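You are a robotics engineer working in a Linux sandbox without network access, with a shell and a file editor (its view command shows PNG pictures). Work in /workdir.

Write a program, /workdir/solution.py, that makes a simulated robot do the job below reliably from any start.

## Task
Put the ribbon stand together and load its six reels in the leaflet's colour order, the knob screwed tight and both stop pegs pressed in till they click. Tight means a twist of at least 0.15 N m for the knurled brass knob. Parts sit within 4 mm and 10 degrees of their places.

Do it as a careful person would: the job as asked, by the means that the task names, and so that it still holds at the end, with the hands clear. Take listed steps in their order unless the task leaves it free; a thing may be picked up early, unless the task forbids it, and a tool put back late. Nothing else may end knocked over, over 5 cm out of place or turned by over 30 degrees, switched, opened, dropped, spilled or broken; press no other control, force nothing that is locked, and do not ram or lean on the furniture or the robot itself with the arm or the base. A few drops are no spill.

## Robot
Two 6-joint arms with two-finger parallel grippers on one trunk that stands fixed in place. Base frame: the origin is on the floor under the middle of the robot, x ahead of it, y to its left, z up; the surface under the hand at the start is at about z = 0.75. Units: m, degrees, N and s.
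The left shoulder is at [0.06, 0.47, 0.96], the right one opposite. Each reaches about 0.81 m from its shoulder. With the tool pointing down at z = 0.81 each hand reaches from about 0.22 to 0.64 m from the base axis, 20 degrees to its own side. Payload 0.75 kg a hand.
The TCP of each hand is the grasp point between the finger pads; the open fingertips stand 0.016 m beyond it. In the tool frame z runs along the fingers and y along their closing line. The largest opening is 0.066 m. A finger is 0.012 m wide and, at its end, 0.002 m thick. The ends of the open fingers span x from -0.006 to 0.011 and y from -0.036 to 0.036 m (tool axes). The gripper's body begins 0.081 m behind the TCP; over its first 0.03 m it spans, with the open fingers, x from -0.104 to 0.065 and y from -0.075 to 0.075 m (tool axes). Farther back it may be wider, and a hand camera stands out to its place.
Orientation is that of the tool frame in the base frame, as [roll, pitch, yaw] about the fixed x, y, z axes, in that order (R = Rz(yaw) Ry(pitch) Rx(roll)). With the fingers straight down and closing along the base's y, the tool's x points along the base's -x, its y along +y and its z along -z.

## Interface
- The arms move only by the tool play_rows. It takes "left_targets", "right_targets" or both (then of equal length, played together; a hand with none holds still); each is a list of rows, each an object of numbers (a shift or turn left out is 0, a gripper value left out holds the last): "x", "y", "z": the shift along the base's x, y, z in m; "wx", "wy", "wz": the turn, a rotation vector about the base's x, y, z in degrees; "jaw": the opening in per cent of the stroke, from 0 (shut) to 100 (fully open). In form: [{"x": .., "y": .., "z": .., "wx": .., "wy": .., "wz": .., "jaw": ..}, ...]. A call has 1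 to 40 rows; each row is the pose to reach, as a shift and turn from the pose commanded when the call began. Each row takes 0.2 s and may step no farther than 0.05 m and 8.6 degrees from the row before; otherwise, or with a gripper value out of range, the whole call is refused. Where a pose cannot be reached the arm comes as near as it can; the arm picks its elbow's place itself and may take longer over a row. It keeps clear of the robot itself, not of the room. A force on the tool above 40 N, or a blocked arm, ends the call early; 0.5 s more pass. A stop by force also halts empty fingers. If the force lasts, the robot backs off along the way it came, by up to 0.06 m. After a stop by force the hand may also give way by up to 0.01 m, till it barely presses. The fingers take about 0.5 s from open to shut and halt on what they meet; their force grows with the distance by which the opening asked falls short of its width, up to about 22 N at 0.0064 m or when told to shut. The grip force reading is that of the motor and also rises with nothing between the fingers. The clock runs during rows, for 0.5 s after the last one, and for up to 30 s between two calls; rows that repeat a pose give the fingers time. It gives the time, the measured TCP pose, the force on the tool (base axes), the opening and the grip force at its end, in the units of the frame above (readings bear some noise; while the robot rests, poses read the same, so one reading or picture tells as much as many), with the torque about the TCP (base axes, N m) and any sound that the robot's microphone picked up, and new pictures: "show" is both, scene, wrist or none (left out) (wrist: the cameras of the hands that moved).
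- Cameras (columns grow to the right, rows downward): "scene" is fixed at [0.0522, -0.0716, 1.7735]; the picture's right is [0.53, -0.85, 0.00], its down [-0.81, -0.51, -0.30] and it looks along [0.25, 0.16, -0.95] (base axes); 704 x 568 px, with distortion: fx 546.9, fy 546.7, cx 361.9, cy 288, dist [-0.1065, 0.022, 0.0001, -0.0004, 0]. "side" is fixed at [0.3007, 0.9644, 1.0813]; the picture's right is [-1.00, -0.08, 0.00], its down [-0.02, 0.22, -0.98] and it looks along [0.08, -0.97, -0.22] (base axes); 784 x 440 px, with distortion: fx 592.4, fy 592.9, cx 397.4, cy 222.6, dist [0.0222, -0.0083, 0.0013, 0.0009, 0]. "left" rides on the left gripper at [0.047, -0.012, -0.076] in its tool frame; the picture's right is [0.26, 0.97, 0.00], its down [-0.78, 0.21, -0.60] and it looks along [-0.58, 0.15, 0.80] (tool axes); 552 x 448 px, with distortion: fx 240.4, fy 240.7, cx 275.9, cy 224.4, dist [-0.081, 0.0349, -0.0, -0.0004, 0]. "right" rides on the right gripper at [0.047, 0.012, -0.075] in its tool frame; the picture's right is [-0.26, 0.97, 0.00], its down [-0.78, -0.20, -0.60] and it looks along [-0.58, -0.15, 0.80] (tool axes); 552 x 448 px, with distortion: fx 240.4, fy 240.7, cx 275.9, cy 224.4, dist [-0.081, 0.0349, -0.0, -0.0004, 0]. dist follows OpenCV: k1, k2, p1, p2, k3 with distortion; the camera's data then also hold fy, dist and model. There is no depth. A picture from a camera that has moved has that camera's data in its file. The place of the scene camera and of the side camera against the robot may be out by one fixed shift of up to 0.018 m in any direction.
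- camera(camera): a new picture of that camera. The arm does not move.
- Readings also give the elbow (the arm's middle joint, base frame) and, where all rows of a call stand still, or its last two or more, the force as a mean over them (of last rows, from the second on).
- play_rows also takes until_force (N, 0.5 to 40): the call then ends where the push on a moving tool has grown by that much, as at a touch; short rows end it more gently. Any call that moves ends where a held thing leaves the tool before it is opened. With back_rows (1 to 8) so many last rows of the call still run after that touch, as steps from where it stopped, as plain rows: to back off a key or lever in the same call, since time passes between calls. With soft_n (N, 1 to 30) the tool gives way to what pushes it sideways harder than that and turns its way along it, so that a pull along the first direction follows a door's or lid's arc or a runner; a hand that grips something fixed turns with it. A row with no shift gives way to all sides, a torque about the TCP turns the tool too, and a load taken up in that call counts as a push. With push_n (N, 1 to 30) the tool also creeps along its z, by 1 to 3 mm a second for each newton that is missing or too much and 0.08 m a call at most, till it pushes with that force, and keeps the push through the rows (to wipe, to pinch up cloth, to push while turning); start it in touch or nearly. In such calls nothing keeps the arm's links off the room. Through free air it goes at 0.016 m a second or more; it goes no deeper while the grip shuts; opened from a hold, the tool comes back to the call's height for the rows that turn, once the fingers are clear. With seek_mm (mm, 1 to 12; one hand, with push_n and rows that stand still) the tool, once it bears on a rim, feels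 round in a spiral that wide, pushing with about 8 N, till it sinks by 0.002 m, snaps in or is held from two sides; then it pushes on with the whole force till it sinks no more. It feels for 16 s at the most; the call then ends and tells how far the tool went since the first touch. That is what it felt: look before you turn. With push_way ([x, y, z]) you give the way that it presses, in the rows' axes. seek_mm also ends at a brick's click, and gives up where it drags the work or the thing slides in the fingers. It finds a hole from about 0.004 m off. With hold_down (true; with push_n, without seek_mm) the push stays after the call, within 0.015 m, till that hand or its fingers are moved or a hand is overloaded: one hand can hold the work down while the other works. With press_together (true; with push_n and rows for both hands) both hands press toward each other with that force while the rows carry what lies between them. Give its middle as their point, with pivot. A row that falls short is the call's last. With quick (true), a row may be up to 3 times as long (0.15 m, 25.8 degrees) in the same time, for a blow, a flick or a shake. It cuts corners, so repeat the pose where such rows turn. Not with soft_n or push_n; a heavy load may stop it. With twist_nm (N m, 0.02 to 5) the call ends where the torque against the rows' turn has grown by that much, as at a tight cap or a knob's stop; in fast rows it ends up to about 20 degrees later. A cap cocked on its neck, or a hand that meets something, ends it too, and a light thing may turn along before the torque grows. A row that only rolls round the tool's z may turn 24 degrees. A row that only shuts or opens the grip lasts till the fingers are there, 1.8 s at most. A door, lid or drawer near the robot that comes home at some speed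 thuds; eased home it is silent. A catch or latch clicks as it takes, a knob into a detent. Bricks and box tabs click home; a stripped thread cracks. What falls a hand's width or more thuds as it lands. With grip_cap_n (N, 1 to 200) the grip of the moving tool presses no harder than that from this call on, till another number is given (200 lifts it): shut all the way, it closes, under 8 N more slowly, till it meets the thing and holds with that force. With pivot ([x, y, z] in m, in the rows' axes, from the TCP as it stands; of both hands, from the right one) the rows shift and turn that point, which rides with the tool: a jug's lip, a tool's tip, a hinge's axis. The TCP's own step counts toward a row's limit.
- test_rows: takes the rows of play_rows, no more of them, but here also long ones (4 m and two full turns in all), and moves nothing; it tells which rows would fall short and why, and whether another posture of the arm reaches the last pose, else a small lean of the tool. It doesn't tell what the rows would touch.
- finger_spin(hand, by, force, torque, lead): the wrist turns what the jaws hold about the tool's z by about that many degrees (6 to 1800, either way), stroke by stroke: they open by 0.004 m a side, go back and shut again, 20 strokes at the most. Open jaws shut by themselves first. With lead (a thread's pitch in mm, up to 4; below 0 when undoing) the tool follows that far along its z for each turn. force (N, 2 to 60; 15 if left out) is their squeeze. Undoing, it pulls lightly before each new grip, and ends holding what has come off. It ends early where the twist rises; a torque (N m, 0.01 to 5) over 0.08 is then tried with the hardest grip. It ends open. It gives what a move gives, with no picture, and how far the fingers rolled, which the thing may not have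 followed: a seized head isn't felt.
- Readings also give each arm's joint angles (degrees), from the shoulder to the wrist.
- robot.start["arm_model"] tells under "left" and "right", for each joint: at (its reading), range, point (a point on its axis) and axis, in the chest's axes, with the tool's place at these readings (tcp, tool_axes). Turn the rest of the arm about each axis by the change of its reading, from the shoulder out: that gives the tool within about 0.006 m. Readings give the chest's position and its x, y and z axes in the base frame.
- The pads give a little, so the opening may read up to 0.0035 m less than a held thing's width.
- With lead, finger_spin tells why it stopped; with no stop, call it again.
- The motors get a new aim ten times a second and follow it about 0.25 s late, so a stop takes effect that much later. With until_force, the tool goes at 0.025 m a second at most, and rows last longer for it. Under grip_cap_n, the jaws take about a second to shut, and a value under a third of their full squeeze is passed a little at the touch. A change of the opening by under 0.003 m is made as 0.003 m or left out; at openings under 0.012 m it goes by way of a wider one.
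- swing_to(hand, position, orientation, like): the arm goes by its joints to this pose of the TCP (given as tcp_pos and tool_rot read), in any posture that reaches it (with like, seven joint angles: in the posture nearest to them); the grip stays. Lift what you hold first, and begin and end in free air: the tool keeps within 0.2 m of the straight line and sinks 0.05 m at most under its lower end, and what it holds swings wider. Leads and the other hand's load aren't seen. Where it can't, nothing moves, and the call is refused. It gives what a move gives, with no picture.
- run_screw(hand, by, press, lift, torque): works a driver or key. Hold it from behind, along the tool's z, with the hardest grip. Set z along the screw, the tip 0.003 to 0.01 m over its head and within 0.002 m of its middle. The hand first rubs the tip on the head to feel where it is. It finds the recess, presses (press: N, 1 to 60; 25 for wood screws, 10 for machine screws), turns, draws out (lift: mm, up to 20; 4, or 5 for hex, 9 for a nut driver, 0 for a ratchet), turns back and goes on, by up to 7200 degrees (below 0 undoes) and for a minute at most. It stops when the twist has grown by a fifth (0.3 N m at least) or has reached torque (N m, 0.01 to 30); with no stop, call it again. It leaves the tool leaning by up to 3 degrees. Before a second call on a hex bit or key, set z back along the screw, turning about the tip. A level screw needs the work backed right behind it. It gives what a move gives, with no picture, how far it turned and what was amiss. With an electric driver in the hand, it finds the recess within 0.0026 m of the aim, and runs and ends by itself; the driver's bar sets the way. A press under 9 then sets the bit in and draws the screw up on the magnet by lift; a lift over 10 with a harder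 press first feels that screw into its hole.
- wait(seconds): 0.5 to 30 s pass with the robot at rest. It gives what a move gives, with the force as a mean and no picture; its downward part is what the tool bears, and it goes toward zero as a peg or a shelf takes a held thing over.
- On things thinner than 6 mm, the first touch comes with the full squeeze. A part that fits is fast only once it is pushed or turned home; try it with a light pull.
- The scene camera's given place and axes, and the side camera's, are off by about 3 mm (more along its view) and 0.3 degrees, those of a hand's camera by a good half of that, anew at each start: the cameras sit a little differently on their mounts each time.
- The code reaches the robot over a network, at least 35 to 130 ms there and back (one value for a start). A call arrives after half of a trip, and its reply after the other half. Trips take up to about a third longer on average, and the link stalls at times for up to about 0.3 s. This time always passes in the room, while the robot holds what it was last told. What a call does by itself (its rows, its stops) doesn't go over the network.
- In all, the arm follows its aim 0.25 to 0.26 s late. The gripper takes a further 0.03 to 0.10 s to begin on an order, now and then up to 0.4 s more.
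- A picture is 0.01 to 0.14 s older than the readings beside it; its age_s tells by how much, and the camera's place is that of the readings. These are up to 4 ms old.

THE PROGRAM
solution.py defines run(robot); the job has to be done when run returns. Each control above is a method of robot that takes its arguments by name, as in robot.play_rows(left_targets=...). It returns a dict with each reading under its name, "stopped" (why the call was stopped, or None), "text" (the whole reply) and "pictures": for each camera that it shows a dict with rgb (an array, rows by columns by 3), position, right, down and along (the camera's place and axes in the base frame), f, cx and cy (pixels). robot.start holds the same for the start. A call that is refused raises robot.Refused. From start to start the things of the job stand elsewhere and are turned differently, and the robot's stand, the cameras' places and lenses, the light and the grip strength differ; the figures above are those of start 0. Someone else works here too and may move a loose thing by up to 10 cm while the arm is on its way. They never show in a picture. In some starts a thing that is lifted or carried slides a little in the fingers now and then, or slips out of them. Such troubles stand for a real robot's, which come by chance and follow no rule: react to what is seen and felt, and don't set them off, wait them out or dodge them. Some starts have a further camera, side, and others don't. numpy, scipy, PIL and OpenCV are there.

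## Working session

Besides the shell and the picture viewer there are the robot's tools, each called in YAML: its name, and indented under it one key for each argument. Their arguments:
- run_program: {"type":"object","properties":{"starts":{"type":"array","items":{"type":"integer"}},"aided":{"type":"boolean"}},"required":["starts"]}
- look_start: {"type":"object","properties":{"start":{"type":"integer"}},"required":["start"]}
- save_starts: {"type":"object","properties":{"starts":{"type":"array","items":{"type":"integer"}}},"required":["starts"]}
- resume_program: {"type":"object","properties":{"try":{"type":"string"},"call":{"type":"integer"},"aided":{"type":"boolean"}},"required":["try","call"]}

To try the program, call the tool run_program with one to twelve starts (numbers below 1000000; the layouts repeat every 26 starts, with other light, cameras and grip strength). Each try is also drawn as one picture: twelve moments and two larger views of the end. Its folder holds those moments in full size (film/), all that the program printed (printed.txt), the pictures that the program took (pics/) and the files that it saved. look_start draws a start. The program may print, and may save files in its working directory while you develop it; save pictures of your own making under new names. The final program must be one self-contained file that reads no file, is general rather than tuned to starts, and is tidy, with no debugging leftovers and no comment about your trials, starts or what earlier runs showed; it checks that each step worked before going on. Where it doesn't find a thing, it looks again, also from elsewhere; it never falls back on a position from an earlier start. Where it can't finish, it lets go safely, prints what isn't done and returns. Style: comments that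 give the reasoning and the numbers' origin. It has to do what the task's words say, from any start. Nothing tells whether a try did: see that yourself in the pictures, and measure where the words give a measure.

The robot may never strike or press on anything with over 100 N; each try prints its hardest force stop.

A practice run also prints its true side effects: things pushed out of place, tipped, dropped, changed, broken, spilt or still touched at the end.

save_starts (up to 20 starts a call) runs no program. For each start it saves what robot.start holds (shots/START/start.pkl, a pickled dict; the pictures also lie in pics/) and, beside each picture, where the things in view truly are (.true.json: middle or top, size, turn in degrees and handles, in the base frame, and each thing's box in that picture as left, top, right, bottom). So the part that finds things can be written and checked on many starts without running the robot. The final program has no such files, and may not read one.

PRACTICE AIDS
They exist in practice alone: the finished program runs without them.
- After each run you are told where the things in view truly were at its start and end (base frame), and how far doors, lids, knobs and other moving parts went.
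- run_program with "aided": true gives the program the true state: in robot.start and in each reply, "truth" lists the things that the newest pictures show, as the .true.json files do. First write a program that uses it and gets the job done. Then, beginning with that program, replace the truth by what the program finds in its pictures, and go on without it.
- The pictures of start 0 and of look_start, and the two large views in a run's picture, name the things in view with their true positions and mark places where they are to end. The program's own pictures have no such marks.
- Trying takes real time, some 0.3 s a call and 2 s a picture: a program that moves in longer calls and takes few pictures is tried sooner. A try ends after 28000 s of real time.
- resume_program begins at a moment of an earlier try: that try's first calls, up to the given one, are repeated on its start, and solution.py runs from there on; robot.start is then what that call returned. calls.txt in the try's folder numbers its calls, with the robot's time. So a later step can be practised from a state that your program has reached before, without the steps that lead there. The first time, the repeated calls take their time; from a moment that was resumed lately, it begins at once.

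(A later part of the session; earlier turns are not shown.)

```bash
cd /workdir && cat src/c_parts.py src/d_arm.py
```

```text
# ---------------------------------------------------------------------------
# The kit's parts and the robot's fingers, as measured in close pictures.
# ---------------------------------------------------------------------------
TABLE = 0.75
PLATE_TOP = 0.023   # the plate stands on 3 mm feet
SEAT = 0.115        # top of the post, above the table
STUD_TOP = 0.141
BAR_AXIS = 0.123    # the seated bar's axis: the hub is 16 mm high
BAR_END = 0.113
PEG_HOLE = 0.104    # from the bar's middle
ROD_RADIUS = 0.006
REEL_RADIUS, REEL_WIDTH = 0.027, 0.024
KNOB_RADIUS, KNOB_HEIGHT = 0.0112, 0.016
PEG_RADIUS, PEG_HEAD, PEG_PIN = 0.006, 0.0155, 0.010


def add_bar(shape, height):
    shape.box((-0.013, -0.010, height - 0.008), (0.013, 0.010, height + 0.008), "beech")
    for end in (-1, 1):
        # Each arm ends in a 3 mm chamfer; a thinner stub stands for it.
        shape.rod(0, (0.013 if end > 0 else -0.110, 0, height), 0.097, ROD_RADIUS, "beech", rims=())
        shape.rod(0, (0.110 if end > 0 else -BAR_END, 0, height), 0.003, 0.0037, "beech",
                  rims=(int(end > 0),), sides=False)
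        shape.ring((end * PEG_HOLE, 0, height + 0.0059), 2, 1, 0.0018, LIGHTER)
    shape.ring((0, 0, height + 0.008), 2, 1, 0.0032, LIGHTER)


def bar_shape():
    """Origin in the middle of the hub, x along the bar, z along its holes."""
    shape = Shape(0.002)
    add_bar(shape, 0.0)
    return shape


def stand_shape(bar=False, knob=False, reels=()):
    """Origin under the post on the table, x along the plate, the label toward -y.

    `reels` are the x of the reels on the bar; they and the knob only hide things.
    """
    shape = Shape(0.002)
    shape.box((-0.0996, -0.0495, 0.0035), (0.0996, 0.0495, PLATE_TOP), "walnut")
    shape.box((-0.0119, -0.0169, PLATE_TOP), (0.0119, 0.0169, SEAT), "walnut")
    shape.box((-0.0119, -0.0169, SEAT), (0.0119, -0.011, SEAT + 0.006), "walnut")
    shape.box((-0.0119, 0.011, SEAT), (0.0119, 0.0169, SEAT + 0.006), "walnut")
    shape.patch((0, -0.035, PLATE_TOP), (0.0405, 0, 0), (0, 0.0072, 0), UP, -LIGHTER)
    shape.patch((0, -0.0495, 0.013), (0.0405, 0, 0), (0, 0, 0.007), vec(0, -1, 0), -LIGHTER)
    if knob:
        shape.rod(2, (0, 0, BAR_AXIS + 0.008), KNOB_HEIGHT, KNOB_RADIUS, "brass", rims=(), sides=False)
    else:
        shape.rod(2, (0, 0, SEAT), STUD_TOP - SEAT, 0.0028, "steel", rims=(1,))
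    if bar:
        add_bar(shape, BAR_AXIS)
    for x in reels:
        shape.rod(0, (x - REEL_WIDTH / 2, 0, BAR_AXIS - 0.001), REEL_WIDTH, REEL_RADIUS, "card", rims=(), sides=False)
    return shape


def reel_shape():
    """Origin in the middle, z along the bore. Each white flange bears a ring in the ribbon's colour."""
    shape = Shape(0.002)
    shape.rod(2, (0, 0, -REEL_WIDTH / 2), REEL_WIDTH, REEL_RADIUS, "card", rims=(), sides=False)
    for face in (-1, 1):
        centre = (0, 0, face * REEL_WIDTH / 2)
        shape.ring(centre, 2, face, REEL_RADIUS, ANY_STEP)
        shape.ring(centre, 2, face, 0.02275, LIGHTER)
        shape.ring(centre, 2, face, 0.013, -LIGHTER)
    return shape


def knob_shape():
    """Origin in the middle, the closed end toward +z."""
    shape = Shape(0.0012)
    shape.rod(2, (0, 0, -KNOB_HEIGHT / 2), KNOB_HEIGHT - 0.0008, KNOB_RADIUS, "brass")
    return shape


def peg_shape():
    """Origin in the middle of the head, the pin toward -z."""
    shape = Shape(0.001)
    shape.rod(2, (0, 0, -PEG_HEAD / 2), PEG_HEAD, PEG_RADIUS, "walnut")
    shape.rod(2, (0, 0, -PEG_HEAD / 2 - PEG_PIN), PEG_PIN, 0.0013, "steel", rims=(0,))
    return shape


BAR, REEL, KNOB, PEG = bar_shape(), reel_shape(), knob_shape(), peg_shape()

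# One finger as two convex pieces: x, distance outward of half the opening, z (tool axes).
# The inner faces toe in by 5 degrees, so the grip lies near the tips, 4 mm off the tool's z axis.
FINGER_BLADE = np.array([(-0.0004, 0, 0.016), (0.0094, 0, 0.016), (-0.0004, 0.002, 0.016), (0.0094, 0.002, 0.016),
                         (-0.024, 0.006, -0.053), (0.0215, 0.005, -0.036), (-0.024, 0.024, -0.053),
                         (0.0215, 0.021, -0.036), (0.0165, 0.012, -0.015)])
FINGER_ROOT = np.array([(x, y, z) for y in (0.006, 0.024) for x, z in (
    (0.021, -0.036), (0.029, -0.044), (0.032, -0.054), (0.029, -0.062), (-0.020, -0.080), (-0.024, -0.053))])


def on_finger(points, sign, width):
    return np.asarray(points) * (1, sign, 1) + (0, sign * width / 2, 0)


def finger_outline(width):
    """The fingers' straight edges that a hand camera sees dark against the table."""
    shape = Shape(0.001)
    for sign in (-1, 1):
        back, front, heel, outer, shin = on_finger(
            [(-0.0004, 0, 0.016), (0.0094, 0, 0.016), (-0.0164, 0.0041, -0.030),
             (0.0088, 0.0018, 0.0135), (0.0165, 0.0114, -0.015)], sign, width)
        face = vec(0.5, -0.4 * sign, -0.7)
        shape.line(back + 0.05 * (heel - back), heel, face, vec(-1, -sign, 0), LIGHTER)
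        shape.line(back + 0.1 * (front - back), back + 0.9 * (front - back), face, UP, LIGHTER)
        shape.line(outer + (0.0012, 0, 0), shin, face, vec(1, 0, 0), LIGHTER)
    return shape


def finger_mask(picture, mount, width):
    """The pixels that the fingers cover, with 3 px to spare."""
    mask = np.zeros(picture.hidden.shape, np.uint8)
    for sign in (-1, 1):
        for piece in (FINGER_BLADE, FINGER_ROOT):
            corners = apply(inv(mount), on_finger(piece, sign, width))
            share = np.linspace(0, 1, 5)[:, None, None, None]
            points = (share * corners[:, None] + (1 - share) * corners[None]).reshape(-1, 3)
            hull = cv2.convexHull(np.rint(picture.project(points[points[:, 2] > 0.004])).astype(np.int32))
            cv2.fillConvexPoly(mask, hull, 1)
    return cv2.dilate(mask, cv2.getStructuringElement(cv2.MORPH_ELLIPSE, (7, 7))) > 0


# ---------------------------------------------------------------------------
# Keeping clear: the arm as balls, everything else as boxes.
# ---------------------------------------------------------------------------
class Trouble(Exception):
    """A step did not work; the caller may look again and retry."""


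class Obstacles:
    """Boxes given as (pose of the middle, half sizes), and balls (x, y, z, radius) for the other arm."""

    def __init__(self, boxes, balls=None):
        self.boxes, self.balls = list(boxes), balls
        self.axes = np.array([T[:3, :3] for T, _ in self.boxes])
        self.middles = np.array([T[:3, 3] @ T[:3, :3] for T, _ in self.boxes])
        self.halves = np.array([half for _, half in self.boxes], float)

    def clearance(self, balls):
        outside = np.abs(balls[:, :3] @ self.axes - self.middles[:, None]) - self.halves[:, None]
        distance = np.sqrt((np.maximum(outside, 0) ** 2).sum(2)) + np.minimum(outside.max(2), 0)
        least = float((distance - balls[:, 3]).min())
        if self.balls is not None:
            apart = np.linalg.norm(balls[:, None, :3] - self.balls[None, :, :3], axis=2)
            # The robot stops its arms before they meet, so they keep a further 3 cm.
            least = min(least, float((apart - balls[:, None, 3] - self.balls[None, :, 3]).min()) - 0.03)
        return least


FINGER_BALLS = np.array([(0.004, 0.002, 0.012, 0.004), (0.004, 0.003, 0.003, 0.007), (0.003, 0.006, -0.011, 0.011),
                         (0.009, 0.012, -0.028, 0.011), (-0.006, 0.012, -0.028, 0.011),
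                         (0.016, 0.014, -0.052, 0.017), (-0.008, 0.014, -0.052, 0.017), (0.0, 0.014, -0.072, 0.02)])


def gripper_balls(hand, width):
    """Fingers, rail, body, wrist, the small camera (+x) and the big bracket (-x), in tool axes."""
    fingers = [np.column_stack([on_finger(FINGER_BALLS[:, :3], sign, width), FINGER_BALLS[:, 3]]) for sign in (-1, 1)]
    lens = -0.012 * SIDE[hand]
    body = [(0.0, y, -0.098, 0.021) for y in (-0.057, -0.028, 0.0, 0.028, 0.057)] + [
        (-0.005, -0.02, -0.125, 0.033), (-0.005, 0.02, -0.125, 0.033), (-0.005, 0, -0.16, 0.036), (0, 0, -0.2, 0.045),
        (0.052, lens, -0.082, 0.015), (0.033, lens, -0.088, 0.009), (-0.045, 0, -0.135, 0.018),
        (-0.087, -0.009, -0.116, 0.02), (-0.087, 0.009, -0.116, 0.02), (-0.07, 0, -0.135, 0.024)]
    return np.vstack(fingers + [body])


def moved_balls(T, balls):
    return np.column_stack([apply(T, balls[:, :3]), balls[:, 3]])


# ---------------------------------------------------------------------------
# One arm. Its joints read true but for a fixed offset each, which the pictures reveal;
# all poses here are true ones.
# ---------------------------------------------------------------------------
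STROKE = 0.066
GRIP = vec(0.004, 0.0, 0.012)     # the middle of the pads' ends, in tool axes
NO_LOAD = np.zeros((0, 4))


class Arm:
    def __init__(self, cell, hand, start):
        self.cell, self.hand = cell, hand
        self.offset = np.zeros(6)
        self.load = NO_LOAD
        self.read(start)
        # `aim` is the posture last commanded; `bias` is how far the dead bands' edges lie off their usual place.
        self.bias = np.zeros((2, 6))
        self.aim = self.q + self.band(self.q).mean(0)
        self.given_mount = inv(forward(hand, self.q)[0]) @ Picture(start["pictures"][hand]).place
        self.mount = self.given_mount

    def read(self, reply):
        self.width = reply[self.hand + "_grip_width"]
        self.grip = reply[self.hand + "_grasp_force"]
        self.q = np.delete(np.array(reply[self.hand + "_joint angles"], float), 2)
        turn = Rotation.from_euler("xyz", reply[self.hand + "_tool_rot"], degrees=True).as_matrix()
        self.refine(pose(turn, reply[self.hand + "_tcp_pos"]))

    def refine(self, T):
        """The angles read to 0.1 degree (1 mm at the hand), the pose to 0.1 mm: take the angles from it."""
        q = inverse(self.hand, T)
        if np.abs(q - self.q).max() < 3.0:
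            self.q = q

    def tool(self, q=None):
        return forward(self.hand, (self.q if q is None else q) + self.offset)[0]

    def posture(self, T, margin=4.0):
        """The readings at which the tool is at T, or None.

        Under 15 degrees of wrist bend the robot might flip the wrist; a nearly straight elbow
        (at 11 degrees) can't be steered outward.
        """
        q = wrap(inverse(self.hand, T) - self.offset)
        low = np.maximum(JOINT_LOW, (-180, -180, 18 - self.offset[2], -180, 11, -180)) + margin
        return q if np.all(q > low) and np.all(q < JOINT_HIGH - margin) else None

    def balls(self, q=None, width=None, load=None):
        T, elbow, wrist = forward(self.hand, (self.q if q is None else q) + self.offset)
        hand = np.vstack([gripper_balls(self.hand, self.width if width is None else width),
                          self.load if load is None else load])
        forearm = [(*(wrist + share * (elbow - wrist)), radius) for share, radius in (
            (0.15, 0.047), (0.3, 0.04), (0.5, 0.025), (0.7, 0.03), (1.0, 0.045))]
        return np.vstack([moved_balls(T, hand), forearm])

    def band(self, q):
        """Command minus reading (degrees) at which each joint starts to turn down and up.

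        The joints are springs with dry friction. At the shoulder, sag and friction grow
        with how far out the elbow and the wrist are; the figures are from small test moves.
        """
        _, elbow, wrist = forward(self.hand, q)
        out_elbow, out_wrist = (norm((p - shoulder(self.hand))[:2]) for p in (elbow, wrist))
        return self.bias + np.array([(-0.14, -0.4 - 4.7 * out_wrist, -0.78, -0.18, -0.28, -0.2),
                                     (0.14, 0.15 - 2.4 * out_elbow, 0.18, 0.22, 0.20, 0.22)])

    def aims(self, postures):
        """The commands that lead the joints through these postures, each dead band taken up."""
        q, slack, commands = self.q.copy(), self.aim - self.q, []
        for goal in postures:
            low, high = self.band(goal)
            moves = np.abs(goal - q) > 0.1
            slack = np.clip(np.where(moves, np.where(goal > q, high, low), slack), low, high)
            q = np.where(moves, goal, q)
            commands.append(q + slack)
        return commands

    def play(self, commands, jaw=None, **options):
        """One call of rows through the commanded postures."""
        start = forward(self.hand, self.aim)[0]
        rows = []
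        for command in commands:
            T = forward(self.hand, command)[0]
            values = np.concatenate([T[:3, 3] - start[:3, 3], rotvec(T[:3, :3] @ start[:3, :3].T)])
            rows.append(dict(zip(("x", "y", "z", "wx", "wy", "wz"), map(float, values))))
            if jaw is not None:
                rows[-1]["jaw"] = float(np.clip(100 * jaw / STROKE, 0, 100))
        reply = self.cell.call("play_rows", **{self.hand + "_targets": rows}, **options)
        self.aim = commands[-1]
        if reply["stopped"]:
            self.relax()
        return reply

    def swing(self, command):
        """Command a posture outright. Rows leave each joint some 0.2 degrees off its aim, this 0.05."""
        T = forward(self.hand, command)[0]
        angles = Rotation.from_matrix(T[:3, :3]).as_euler("xyz", degrees=True)
        try:
            reply = self.cell.call("swing_to", hand=self.hand, position=T[:3, 3].tolist(),
                                   orientation=angles.tolist(), like=np.insert(command, 2, 0.0).tolist())
        except self.cell.robot.Refused:
            return self.play([command] * 2)
        self.aim = command
        if reply["stopped"]:
            self.aim = self.q + self.band(self.q).mean(0)
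            raise Trouble(f"the {self.hand} arm was stopped: {reply['stopped']}")
        return reply

    def relax(self):
        """Command the present posture, so that the arm bears on nothing."""
        self.swing(self.q + self.band(self.q).mean(0))

    def follow(self, postures, jaw=None, rest=1, **options):
        """Go through the postures, a row each, and stand for `rest` more rows."""
        commands = []
        for command in self.aims(postures):
            last = commands[-1] if commands else self.aim
            distance, angle = gap(forward(self.hand, last)[0], forward(self.hand, command)[0])
            parts = int(max(distance / 0.045, angle / 8.0)) + 1
            commands += [last + (command - last) * (k + 1) / parts for k in range(parts)]
        commands += [commands[-1]] * rest
        # A row's turn is counted from the call's start, so no call may turn the tool half a turn.
        for first in range(0, len(commands), 21):
            reply = self.play(commands[first:first + 21], jaw, **options)
            if reply["stopped"]:
                raise Trouble(f"the {self.hand} arm was stopped: {reply['stopped']}")
        return reply

    def line(self, A, B, step, margin=1.0):
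        """Postures along the straight way from pose A to pose B, or None if it leaves the arm's range."""
        distance, angle = gap(A, B)
        count = int(max(distance / step, angle / 4.0)) + 1
        postures = [self.posture(between(A, B, (k + 1) / count), margin) for k in range(count)]
        if any(q is None for q in postures) or any(np.abs(a - b).max() > 60 for a, b in zip(postures, postures[1:])):
            return None
        return postures

    def glide(self, T, step=0.008, **options):
        """Go straight to T, `step` m a row."""
        postures = self.line(self.tool(), T, step)
        if postures is None or np.abs(postures[0] - self.q).max() > 60:
            raise Trouble(f"the {self.hand} arm can't go straight to its goal")
        return self.follow(postures, **options)

    def stroke(self, T, tip, way, length):
        """A joint step that takes tool point `tip` `length` along `way` and turns every joint by a sure amount.

        A joint that hardly turns may rest anywhere in its dead band, so the tool may tilt
        by a degree about the tip to give each joint something to do.
        """
        q = self.posture(T, 0.0)
        now, probes = self.tool(q), [self.tool(q + 0.01 * d) for d in np.eye(6)]
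        J = np.array([np.concatenate([apply(P, tip) - apply(now, tip), rotvec(P[:3, :3] @ now[:3, :3].T)])
                      for P in probes]).T / 0.01
        turns = np.random.default_rng(0).normal(0, 1, (400, 3))
        turns /= np.linalg.norm(turns, axis=1)[:, None]
        steps = np.linalg.solve(J, np.column_stack([np.tile(way * length, (400, 1)), turns]).T).T
        return steps[np.argmax((np.abs(steps[:, :5]) / (0.15, 0.25, 0.3, 0.45, 0.35)).min(1))]

    def settle(self, T, tip=GRIP, way=-UP, within=0.0005, along=0.0015, tries=5):
        """Bring tool point `tip` to its place at pose T, to `within` across `way` and `along` along it.

        The arm backs off 5 mm and comes in along `way`. Friction then holds every joint back
        by the same amount each time (to 0.25 mm at the hand), so each miss corrects the next run.
        """
        if self.posture(T, 1.0) is None:
            raise Trouble(f"the {self.hand} arm can't reach its goal")
        step = self.stroke(T, tip, way, 0.004)
        if gap(self.tool(), T)[0] > 0.008 or gap(self.tool(), T)[1] > 4.0:
            self.glide(shifted(T, -0.005 * way), rest=0)
        for attempt in range(tries):
            q = self.posture(T, 0.0)
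            low, high = self.band(q)
            self.swing(q - 1.3 * step + np.where(step > 0, low, high))
            self.swing(q + np.where(step > 0, high, low))
            self.bias[(step > 0).astype(int), np.arange(6)] += (0.9 if attempt == 0 else 0.6) * (q - self.q)
            self.bias = np.clip(self.bias, -1.5, 1.5)
            miss = apply(T, tip) - apply(self.tool(), tip)
            if norm(np.cross(miss, way)) < within and abs(miss @ way) < along:
                return True
        return False

    def set_jaw(self, width, rows=3, **options):
        return self.play([self.aim] * rows, jaw=width, **options)

    def route(self, goal, obstacles):
        """Postures that lead to the goal posture with 15 mm of room, or as much as the two ends have."""
        room = {id(q): min(0.015, obstacles.clearance(self.balls(q)) - 0.001) for q in (self.q, goal)}

        def leg(a, b):
            span = np.abs(b - a)
            count = int(max(span[:3].sum() / 2.5, span[3:].sum() / 6.0)) + 1
            for k in sorted(range(1, count), key=lambda k: abs(k - count / 2)):
                need = min(0.015, room.get(id(a), 1) + 0.002 * (k - 1), room.get(id(b), 1) + 0.002 * (count - k - 1))
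                if obstacles.clearance(self.balls(a + (b - a) * k / count)) < need:
                    return False
            return True

        def raised(q, lift):
            # Drawing the shoulder back lifts the hand; the wrist makes up for it.
            return np.clip(q + (0, -lift, 0, 0, lift * math.cos(math.radians(q[3])), 0),
                           np.maximum(JOINT_LOW + 5, (-180, -180, 0, -180, 15, -180)), JOINT_HIGH - 5)

        options = [[]] + [[raised(self.q, a)] * (a > 0) + [raised(goal, b)] * (b > 0) for a, b in (
            (8, 0), (0, 8), (8, 8), (16, 0), (0, 16), (16, 8), (8, 16), (16, 16), (25, 25), (35, 35))]
        generator = np.random.default_rng(0)
        for _ in range(150):
            ends = [raised(q + generator.normal(0, 1, 6) * (10, 0, 12, 12, 12, 15), generator.uniform(5, 35))
                    for q in (self.q, goal)]
            options.append(ends)
        for vias in options:
            corners = [self.q] + vias + [goal]
            if all(obstacles.clearance(self.balls(q)) > 0.015 for q in vias) and all(
                    leg(a, b) for a, b in zip(corners, corners[1:])):
                return corners
        raise Trouble(f"the {self.hand} arm finds no free way")

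    def travel(self, goal, obstacles, jaw=None, pace=1.0):
        """Go by the joints to a posture, round the obstacles, easing in at the end."""
        corners = self.route(goal, obstacles)
        postures = []
        for a, b in zip(corners, corners[1:]):
            length = max(np.abs(b - a) / (5.0, 5.0, 7.0, 7.0, 8.0, 12.0))
            count = int(max(length, gap(self.tool(a), self.tool(b))[1] / 7.0) / pace) + 1
            shares = (np.arange(count) + 1) / count
            if b is goal and count > 2:
                shares = np.concatenate([shares[:-1], 1 - vec(0.4, 0.1, 0) / count])
            postures += [a + (b - a) * share for share in shares]
        self.bias *= 0.5
        self.follow(postures, jaw)
        if np.abs(self.q - goal).max() > 8.0:
            raise Trouble(f"the {self.hand} arm did not get where it was sent")

    def look(self):
        """A picture of the hand's camera, with its true place and the fingers masked."""
        picture = Picture(self.cell.call("camera", camera=self.hand)["pictures"][self.hand])
        self.refine(picture.place @ inv(self.given_mount))
        picture.q = self.q
        picture.place = self.tool() @ self.mount
        picture.hidden = finger_mask(picture, self.mount, self.width)
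        return picture

    def find_mount(self, pictures):
        """Where the camera truly sits, from the open fingers' outline; it may be 8 mm out along its view."""
        outline, spread = finger_outline(self.width), vec(0.05, 0.05, 0.05, 0.003, 0.003, 0.005)
        # The lightest of all views has the fingers on a light ground; cutting off the dark tones
        # wipes out the edges between their own faces.
        lightest = np.max([picture.rgb for picture in pictures], axis=0)
        flat = pictures[0].showing(np.maximum(lightest, 0.5 * np.percentile(lightest, 75)))
        rough = max((fit_shape(flat, outline, inv(shifted(self.given_mount, (0, y, z))), spread, (10, 7, 4, 3),
                               prior=inv(self.given_mount))
                     for y in (-0.003, 0.0, 0.003) for z in (-0.005, 0.0, 0.005)), key=lambda fit: fit.share)
        fits = [fit_shape(picture.showing(picture.rgb), outline, rough.X, spread, (2, 2), prior=inv(self.given_mount))
                for picture in pictures]
        places = [inv(fit.X)[:3, 3] for fit in fits if fit.share > 0.7]
        if places:
            self.mount = pose(self.given_mount[:3, :3], np.median(places, axis=0))
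        return bool(places)
```

```bash
cd /workdir && cat exp/lab.py exp/e16.py exp/e17.py; cat dev/build.sh dev/lib.py dev/shots.py dev/mont.py dev/layouts.py
```

```text
import pickle,time,os
np.set_printoptions(precision=2,suppress=True,linewidth=200)
class LabCell:
    def __init__(s,robot):
        s.robot=robot; s.arms={}; s.n=0; s.shots=[]; s.sight=[]; s.reply=robot.start
        start=robot.start; resumed=start.get('t',1)>0
        if resumed: start=robot.wait(seconds=0.5); start['pictures']={h:robot.camera(camera=h)['pictures'][h] for h in SIDE}
        s.arms={h:Arm(s,h,start) for h in SIDE}
        if resumed:
            st=pickle.load(open('/workdir/v/state.pkl','rb'))
            for h,a in s.arms.items(): a.offset,a.mount=st[h]
            s.W=st['W']; s.truth=st['truth']
            for a in s.arms.values(): a.relax()
        else:
            s.truth=robot.start['truth']; s.W={}
            for t in s.truth:
                n=t['name']
                if 'yaw' not in t: continue
                if n=='stop peg': n='peg2' if 'peg1' in s.W else 'peg1'
                elif 'reel' in n: n=n.split()[0]
                elif 'knob' in n: n='knob'
                elif 'base' in n: n='stand'
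                s.W[n]=pose(rot_z(t['yaw']),t['centre'])
            s.W['stand'][2,3]=TABLE
    def state(s): pickle.dump({**{h:(a.offset,a.mount) for h,a in s.arms.items()},'W':s.W,'truth':s.truth},open('state.pkl','wb'))
    def call(s,m,**kw):
        r=getattr(s.robot,m)(**kw); s.n+=1
        if 'left_tcp_pos' in r:
            s.reply=r
            for a in s.arms.values(): a.read(r)
        extra=[l for l in r['text'].split('\n') if not l.startswith(('t:','left_','right_','chest','stops so far','left joints','right joints','taken'))]
        if extra or r['stopped']: print(f'  [{s.n} {m}]',r['stopped'],extra)
        return r
    def obst(s,skip=()):
        B=[(pose(None,(0.5,0,0.25)),(1,2,0.5)),(pose(None,(-0.013,0,0.433)),(0.2,0.6,0.4))]
        for n,T in s.W.items():
            if n in skip: continue
            if n=='stand': B+=[(T@pose(None,(0,0,0.01)),(0.1,0.05,0.01)),(T@pose(None,(0,0,0.07)),(0.012,0.017,0.072))]
            elif n=='cross bar': B.append((T,(0.113,0.01,0.008)))
            elif n=='peg block': B.append((T,(0.04,0.015,0.008)))
            elif n=='ribbon stand leaflet': B.append((T@pose(rot((54,0,0)))@pose(None,(0,0,-0.02)),(0.21,0.164,0.02)))
            elif n in('knob','peg1','peg2'): B.append((pose(None,T[:3,3]),(0.012,0.012,0.008)))
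            elif n in ('red','green','blue','pink','purple','yellow'): B.append((T,(0.025,0.025,0.012)))
        return Obstacles(B)
    def go(s,a,T,skip=(),**kw):
        q=a.posture(T); assert q is not None,('unreachable',inverse(a.hand,T))
        a.travel(q,s.obst(skip),**kw)
    def park(s,a): a.travel(vec(-20,-15,100,0,85,0),s.obst())
    def note(s,tag,P,items):
        s.shots.append((tag,P.rgb.astype(np.uint8),{k:v for k,v in P.__dict__.items() if k not in('rgb','soft')},items))
    def save(s): pickle.dump([(t,rgb,d,[(sh.__dict__,X) for sh,X in it]) for t,rgb,d,it in s.shots],open('shots.pkl','wb')); s.state()
    def see(s,a,shape,W,spread,reach=20,screens=(),P=None,tag=''):
        P=P or a.look(); X0=inv(P.place)@W
        F=max((fit_shape(P,shape,X,spread,(8,6,4,3,2,2),screens,prior=X0) for X in (slide_search(P,shape,X0,reach,screens,3) if reach else [X0])),key=lambda f:f.amount)
        V=P.place@F.X; s.note(tag,P,[(shape,F.X),*screens]); s.P=P; s.F=F
        print(f'{s.n} see {tag} share {F.share:.2f} n {F.amount:.0f} off',(V[:3,3]-W[:3,3])*1000,rotvec(V[:3,:3]@W[:3,:3].T))
        return V
    def calibrate(s,a,sh=None):
        sg=SIDE[a.hand]; S=s.W['stand']; pics=[]; obs=[]; sh=sh or stand_shape()
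        out=bearing(S[:3,3]-shoulder(a.hand))
        for back,tilt,td,yaw in ((0.08,20,0,0),(0.16,55,-35*sg,-20*sg),(0.12,40,30*sg,70*sg)):
            T=tool(S[:3,3]+(0,0,0.2)-back*heading(out+td),out+yaw,tilt,out+td)
            s.go(a,T); P=a.look(); pics.append(P); a.find_mount(pics); P.hidden=finger_mask(P,a.mount,a.width); P.place=a.tool()@a.mount
            s.see(a,sh,S,vec(6,6,6,.03,.03,.03),50,P=P,tag='cal'); obs.append((P.q,s.F.X))
            def res(o): 
                r=[]
                for q,X in obs:
                    V=forward(a.hand,q+o)[0]@a.mount@X; r+=[*((V[:3,3]-S[:3,3])/0.002),*(rotvec(V[:3,:3]@S[:3,:3].T)/0.4)]
                return np.r_[r,o/3]
            a.offset=least_squares(res,a.offset).x
        print(a.hand,'offset',a.offset,'res',res(a.offset),'mount',(a.mount-a.given_mount)[:3,3]*1000)
def tool(p,yaw=0,tilt=0,tdir=0,at=(0,0,0)):
    """tool x points to heading yaw+180; fingers tilt toward heading tdir; tool point `at` lies at p"""
    R=rot(np.cross(-UP,heading(tdir))*tilt)@rot_z(yaw)@np.diag([-1.,1,-1])
    return pose(R,np.array(p)-R@np.array(at))
ff=lambda a:' '.join(f'{v:5.2f}' for v in a)
_sw=Arm.swing
def _swing(a,cmd):
    q,aim=a.q,a.aim; r=_sw(a,cmd)
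    open('swings.txt','a').write(f"{a.cell.n} {a.hand[0]} cmd {ff(cmd-aim)} | moved {ff(a.q-q)} | slack {ff(a.aim-a.q)} | band {ff(a.band(a.q)[0,:5])} / {ff(a.band(a.q)[1,:5])} | {ff((a.tool()-a.tool(q))[:3,3]*1000)}\n")
    if r['stopped']: raise Trouble('swing stopped')
    return r
Arm.swing=_swing
def st(c,a,T,**kw):
    n=c.n; ok=a.settle(T,**kw); print(f'{c.n}   settle {ok} in {c.n-n}',(a.tool()-T)[:3,3]*1000,round(gap(a.tool(),T)[1],2))
def run(robot):
    c=LabCell(robot)
    try: job(c,c.arms['left'],c.arms['right'])
    finally: c.save()
def level(S): return pose(rot_z(bearing(S[:3,0])),S[:3,3])
def levelat(S,h):
    p=apply(S,(0,0,h)); return pose(rot_z(bearing(S[:3,0])),p-(0,0,h))
def tr(c,*names):
    r=c.robot.camera(camera='scene'); return ' '.join(f"{t['name'][:14]} {t['centre']} y{t['yaw']:.0f} t{t.get('tilt')} {t.get('foot_top_z')}" for t in r['truth'] if 'yaw' in t and any(n in t['name'] for n in names))
def aligned(T0,H,point,axis):
    z=T0[:3,:3]@H[:3,2]; R=turn_onto(z*np.sign(z@axis),axis)@T0[:3,:3]; return pose(R,point-R@H[:3,3])
def pegpose(p,pin): return pose(frame(-heading(pin),UP),(p[0],p[1],TABLE+PEG_RADIUS))
def findpeg(c,L,p):
    P=L.look(); best=None
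    for pin in range(0,360,30):
        X0=inv(P.place)@pegpose(p,pin)
        for X in slide_search(P,PEG,X0,30,count=2):
            F=fit_shape(P,PEG,X,vec(15,1,.1,.003,.02,.02),(5,4,3,2,2),prior=X0)
            if best is None or F.amount>best.amount: best=F
    c.note('peg',P,[(PEG,best.X)]); W=P.place@best.X; print('peg',round(best.share,2),W[:3,3],bearing(-W[:3,2])); return W
def pick(c,L,W,hd,tau):
    G=lambda back:tool((W[0,3],W[1,3],TABLE+PEG_RADIUS),hd,tau,hd,(0.0045,0,0.0125+back))
    c.go(L,G(0.06),jaw=0.03); W=findpeg(c,L,W[:3,3]); pin=bearing(-W[:3,2])
    if abs(wrap(pin-hd))<40: hd=pin
    st(c,L,G(0.02),way=G(0)[:3,2],within=0.001)
    W=c.see(L,PEG,W,vec(10,1,.1,.002,.005,.005),6,tag='peg'); st(c,L,G(0),way=G(0)[:3,2],within=0.0007,along=0.0008)
    L.set_jaw(0,4); print('w',L.width,L.grip); H=inv(L.tool())@W
    L.glide(shifted(L.tool(),(0,0,0.03))); return H
def job(c,L,R):
    S=c.W['stand']; c.on=[0.028]; c.W['peg1']=pose(None,(0.47,0.021,0.756)); c.W.pop('peg2',None)
    print(tr(c,'stop peg'))
    W=c.W['peg1']; c.go(L,tool(W[:3,3],-48,20,-48,(0.0045,0,0.07)),jaw=0.03); W=findpeg(c,L,W[:3,3]); pin=bearing(-W[:3,2])
    hd=pin if abs(wrap(pin+48))<90 else pin+180; flip=hd!=pin
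    H=pick(c,L,W,hd,20)
    new=(-135 if flip else 45)+(30 if flip else -90); T=tool((0.33,0.33,TABLE+PEG_RADIUS),new,20,new,(0.0045,0,0.0125))
    c.go(L,shifted(T,(0,0,0.03)),skip=['peg1']); st(c,L,shifted(T,(0,0,0.001))); L.set_jaw(0.025); W=L.tool()@H; L.glide(L.tool()@pose(None,(0,0,-0.05)))
    W=c.W['peg1']=findpeg(c,L,W[:3,3]); print(tr(c,'stop peg'),'RELAYED',c.n)
    tau=25; H=pick(c,L,W,bearing(-W[:3,2]),tau); sh=stand_shape(True,True,c.on)
    def held(P=None):
        nonlocal H
        V=c.see(L,PEG,L.tool()@H,vec(8,8,.1,.003,.003,.003),0,P=P,tag='held'); H=inv(L.tool())@V; print('  H',H[:3,3]*1000,H[:3,2]); return V
    held(); end=1; inward=lambda:-end*S[:3,0]; TIP=vec(0,0,-PEG_HEAD/2-PEG_PIN)
    goal=lambda h,x=0:aligned(tool((0,0,0),bearing(inward())+180,90-tau,bearing(inward())),H,apply(S,(end*(PEG_HOLE+x),0,BAR_AXIS+0.006-TIP[2]+h)),UP)
    c.go(L,goal(0.015,0.02),skip=['peg1']); print('q',L.q)
    def both(tag):
        nonlocal S
        P=L.look(); V=held(P); S=c.see(L,sh,levelat(S,.12),vec(.5,.5,3,.01,.01,.005),12,[(PEG,c.F.X)],P,tag=tag); r=inv(S)@V; print('  tip',apply(r,TIP)*1000-(104,0,129),r[:3,2],'F',c.reply['left_ft_force']); p=apply(S,(end*PEG_HOLE,0,.129)); S=level(S); S=shifted(S,p-apply(S,(end*PEG_HOLE,0,.129)))
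    both('peek')
    for k in range(2): st(c,L,goal(0.003),tip=apply(H,TIP),within=0.0003); both('above')
    print('ABOVE',c.n); d=L.stroke(goal(0.003),apply(H,TIP),-UP,0.004)
    for k in range(3): L.swing(L.aim+d*(1 if k==0 else .75)); both('in'); print(tr(c,'stop peg','stand base'))
    c.W['stand']=S; c.W['H']=H; print('IN',c.n)
def aligned(T0,H,point,axis):
    z=T0[:3,:3]@H[:3,2]; R=turn_onto(z*np.sign(z@axis),axis)@T0[:3,:3]; return pose(R,point-R@H[:3,3])
def pegpose(p,pin): return pose(frame(-heading(pin),UP),(p[0],p[1],TABLE+PEG_RADIUS))
def findpeg(c,L,p):
    P=L.look(); best=None
    for pin in range(0,360,30):
        X0=inv(P.place)@pegpose(p,pin)
        for X in slide_search(P,PEG,X0,30,count=2):
            F=fit_shape(P,PEG,X,vec(15,1,.1,.003,.02,.02),(5,4,3,2,2),prior=X0)
            if best is None or F.amount>best.amount: best=F
    c.note('peg',P,[(PEG,best.X)]); W=P.place@best.X; print('peg',round(best.share,2),W[:3,3],bearing(-W[:3,2])); return W
def pick(c,L,W,hd,tau):
    G=lambda back:tool((W[0,3],W[1,3],TABLE+PEG_RADIUS),hd,tau,hd,(0.0045,0,0.0125+back))
    c.go(L,G(0.06),jaw=0.03); W=findpeg(c,L,W[:3,3]); pin=bearing(-W[:3,2])
    if abs(wrap(pin-hd))<40: hd=pin
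    st(c,L,G(0.02),way=G(0)[:3,2],within=0.001)
    W=c.see(L,PEG,W,vec(10,1,.1,.002,.005,.005),6,tag='peg'); st(c,L,G(0),way=G(0)[:3,2],within=0.0007,along=0.0008)
    L.set_jaw(0,4); print('w',L.width,L.grip); H=inv(L.tool())@W
    L.glide(shifted(L.tool(),(0,0,0.03))); return H
def job(c,L,R):
    S=c.W['stand']; c.on=[0.028]; c.W['peg1']=pose(None,(0.47,0.021,0.756)); c.W.pop('peg2',None)
    tau=20; H=pose(rot_y(90+tau),(0.0045,0,0.0125)); sh=stand_shape(True,True,c.on); print(-H[:3,2])
    def held(P=None):
        nonlocal H
        V=c.see(L,PEG,L.tool()@H,vec(8,8,.1,.003,.003,.003),0,P=P,tag='held'); H=inv(L.tool())@V; print('  H',H[:3,3]*1000,H[:3,2]); return V
    held(); end=1; inward=lambda:-end*S[:3,0]; TIP=vec(0,0,-PEG_HEAD/2-PEG_PIN)
    goal=lambda h,x=0:aligned(tool((0,0,0),bearing(inward())+180,90-tau,bearing(inward())),H,apply(S,(end*(PEG_HOLE+x),0,BAR_AXIS+0.006-TIP[2]+h)),UP)
    c.go(L,goal(0.015,0.02),skip=['peg1']); print('q',L.q)
    def both(tag):
        nonlocal S
        P=L.look(); V=held(P); S=c.see(L,sh,levelat(S,.12),vec(.5,.5,3,.01,.01,.005),12,[(PEG,c.F.X)],P,tag=tag); r=inv(S)@V; print('  tip',apply(r,TIP)*1000-(104,0,129),r[:3,2],'F',c.reply['left_ft_force']); p=apply(S,(end*PEG_HOLE,0,.129)); S=level(S); S=shifted(S,p-apply(S,(end*PEG_HOLE,0,.129)))
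    both('peek')
    for k in range(2): st(c,L,goal(0.003),tip=apply(H,TIP),within=0.0003); both('above')
    print('ABOVE',c.n); d=L.stroke(goal(0.003),apply(H,TIP),-UP,0.004)
    for k in range(3): L.swing(L.aim+d*(1 if k==0 else .75)); both('in'); print(tr(c,'stop peg','stand base'))
    c.W['stand']=S; c.W['H']=H; print('IN',c.n)
#!/bin/bash
cd /workdir
if [ -n "$1" ]; then cat src/[a-y]_*.py "$@" > solution.py; else cat src/[a-z]_*.py > solution.py; fi
python3 -m py_compile solution.py && wc -l solution.py
import sys,pickle,glob,json,time
sys.path.insert(0,'/workdir/dev')
from mont import mont
for f in sorted(glob.glob('/workdir/src/[a-y]_*.py')): exec(compile(open(f).read(),f,'exec'))
np.set_printoptions(precision=4,suppress=True,linewidth=200)
def overlay(pic,items,zoom=2,box=None):
    im=cv2.resize(pic.rgb.astype(np.uint8)[:,:,::-1],None,fx=zoom,fy=zoom,interpolation=cv2.INTER_CUBIC)
    allp=[]
    for k,(sh,X) in enumerate(items):
        _,px,n,st,w=visible_edges(pic,sh,X,[i for j,i in enumerate(items) if j!=k])
        allp.append(px)
        for p,s in zip(px,st):
            q=np.rint((p+0.5)*zoom-0.5).astype(int)
            cv2.circle(im,tuple(map(int,q)),1 if zoom>2.5 else 0,(0,255,0) if s.any() else (255,255,0),-1)
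    if box=='auto':
        p=np.vstack(allp); 
        if len(p)==0: return im
        lo=np.maximum(p.min(0)-10,0);hi=p.max(0)+10; box=[*lo,*hi]
    if box is not None:
        b=(np.array(box)*zoom).astype(int); im=im[b[1]:b[3],b[0]:b[2]]
    return im
def handlog(run):
    out=[];last=None
    for tag,r in pickle.load(open(f'/workdir/runs/{run}/log.pkl','rb')):
        if 'left_tcp_pos' in r: last=r
        for c,p in (r.get('pictures') or {}).items():
            out.append((tag,c,p,last,r.get('truth')))
    return out
def readT(r,h): return pose(Rotation.from_euler('xyz',r[h+'_tool_rot'],degrees=True).as_matrix(),r[h+'_tcp_pos'])
def darkmask(P):
    m=(P.soft.max(2)<55)&(P.soft.max(2)-P.soft.min(2)<9)
    m=cv2.morphologyEx(m.astype(np.uint8),cv2.MORPH_OPEN,np.ones((7,7)))
    n,lab=cv2.connectedComponents(m); keep=np.unique(lab[-60:]); m=np.isin(lab,keep[keep>0]).astype(np.uint8)
    P.hidden=cv2.dilate(m,np.ones((9,9)))>0
def score(P,S,X,screens=()):
    pts,px,n,st,w=visible_edges(P,S,X,screens)
    if len(pts)<3: return 0,1e-9
    r,l=edge_profiles(P,px,n,st,np.array([-.5,0,.5])); c=np.maximum(r[:,1],0)/(l[:,1]+20)
    return (w*c/(c+0.1)).sum(),w.sum()
def calib(make,D,views,names,spread,rounds=2,stepmm=0.25,span=6):
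    for it in range(rounds):
        for k in names:
            vals=D[k]+np.arange(-span,span+1)*stepmm*1e-3/(it+1); sc=[]
            for v in vals:
                S=make({**D,k:v}); a=np.array([score(P,S,fit_shape(P,S,X,spread,(2,)).X) for P,X in views]); sc.append(a[:,0].sum()/a[:,1].sum())
            D[k]=float(vals[np.argmax(ndimage.gaussian_filter1d(np.array(sc),0.8,mode='nearest'))])
            S=make(D); views[:]=[(P,fit_shape(P,S,X,spread,(3,2)).X) for P,X in views]
        print({k:round(v*1000,2) for k,v in D.items()})
    return D
from lib import *
def load(run):
    out=[]
    for tag,rgb,d,items in pickle.load(open(glob.glob(f'/workdir/runs/{run}*/shots.pkl')[0],'rb')):
        P=Picture.__new__(Picture); P.__dict__.update(d); P.rgb=rgb.astype(np.float32); P.soft=cv2.GaussianBlur(P.rgb,(0,0),0.7)
        it=[]
        for sd,X in items:
            s=Shape(1); s.__dict__.update(sd); it.append((s,X))
        out.append((tag,P,it))
    return out
if __name__=='__main__':
    S=load(sys.argv[1])
    if len(sys.argv)==2: print([(i,s[0]) for i,s in enumerate(S)]); sys.exit()
    idx=[int(i) for i in sys.argv[2].split(',')]; zoom=float(sys.argv[3]) if len(sys.argv)>3 else 1.5
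    box=[int(v) for v in sys.argv[4].split(',')] if len(sys.argv)>4 else (100,0,452,280)
    ims=[]
    for i in idx:
        tag,P,it=S[i]; P.rgb=255*(P.rgb/255)**0.75
        e=cv2.morphologyEx(P.hidden.astype(np.uint8),cv2.MORPH_GRADIENT,np.ones((2,2)))>0; P.rgb[e]=0.6*P.rgb[e]+0.4*vec(255,0,0)
        ims.append(overlay(P,it,zoom,box))
    mont(ims,min(len(ims),max(1,1700//ims[0].shape[1])),'/workdir/v/a.png',1,[f'{i} {S[i][0]}' for i in idx])
import sys,cv2,numpy as np
def mont(ims,cols,out,scale=1,labels=None):
    ims=[cv2.resize(i,None,fx=scale,fy=scale,interpolation=cv2.INTER_CUBIC if scale>1 else cv2.INTER_AREA) if scale!=1 else i.copy() for i in ims]
    h=max(i.shape[0] for i in ims);w=max(i.shape[1] for i in ims)
    rows=(len(ims)+cols-1)//cols
    M=np.zeros((rows*h,cols*w,3),np.uint8)
    for k,i in enumerate(ims):
        r,c=divmod(k,cols);M[r*h:r*h+i.shape[0],c*w:c*w+i.shape[1]]=i
        if labels: cv2.putText(M,str(labels[k]),(c*w+3,r*h+15),cv2.FONT_HERSHEY_SIMPLEX,0.5,(0,255,255),1,cv2.LINE_AA)
    cv2.imwrite(out,M)
from lib import *
def truth(k):
    W={}; seen=set()
    for f in glob.glob(f'/workdir/shots/{k}/pics/*.true.json'):
        d=json.load(open(f)); d=d['things'] if isinstance(d,dict) and 'things' in d else d
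        for t in d:
            n=t['name']; key=(n,tuple(np.round(t.get('centre',[0]),3)))
            if key in seen or 'yaw' not in t: continue
            seen.add(key)
            if n=='stop peg': n='peg2' if 'peg1' in W else 'peg1'
            elif 'reel' in n: n=n.split()[0]
            elif 'knob' in n: n='knob'
            elif 'stand base' in n: n='stand'
            elif n=='cross bar': n='bar'
            elif n=='peg block': n='block'
            elif n=='ribbon stand leaflet': n='leaflet'
            else: continue
            W[n]=pose(rot_z(t['yaw']),t['centre'])
    return W
COL=dict(red=(0,0,220),green=(0,160,0),blue=(220,80,0),pink=(200,150,255),purple=(160,0,130),yellow=(0,220,240))
def draw(W,extra=()):
    im=np.full((330,520,3),200,np.uint8); px=lambda p:(int(290-p[1]*500),int(330-(p[0]-0.15)*500))
    def box(T,a,b,c,t=-1):
        pts=np.array([px(apply(T,(i*a,j*b,0))) for i,j in((1,1),(1,-1),(-1,-1),(-1,1))]); cv2.fillConvexPoly(im,pts,c) if t<0 else cv2.polylines(im,[pts],True,c,t)
    for h in SIDE: cv2.circle(im,px(shoulder(h)),265,(150,150,150),1)
    for n,T in W.items():
        if n in COL: cv2.circle(im,px(T[:3,3]),13,COL[n],-1)
        elif n=='stand': box(T,.1,.05,(40,60,110)); box(T@pose(None,(0,-.035,0)),.04,.007,(255,255,255))
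        elif n=='bar': box(T,.113,.006,(110,170,210))
        elif n=='block': box(T,.04,.015,(110,170,210))
        elif n=='leaflet': box(T,.21,.096,(255,255,255))
        elif n=='knob': cv2.circle(im,px(T[:3,3]),6,(0,150,190),-1)
        elif 'peg' in n: cv2.circle(im,px(T[:3,3]),4,(0,0,0),-1)
    for T in extra: box(T,.1,.05,(0,0,255),2)
    return im
if __name__=='__main__':
    mont([draw(truth(k)) for k in range(26)],5,'v/a.png',0.75,list(range(26)))
```

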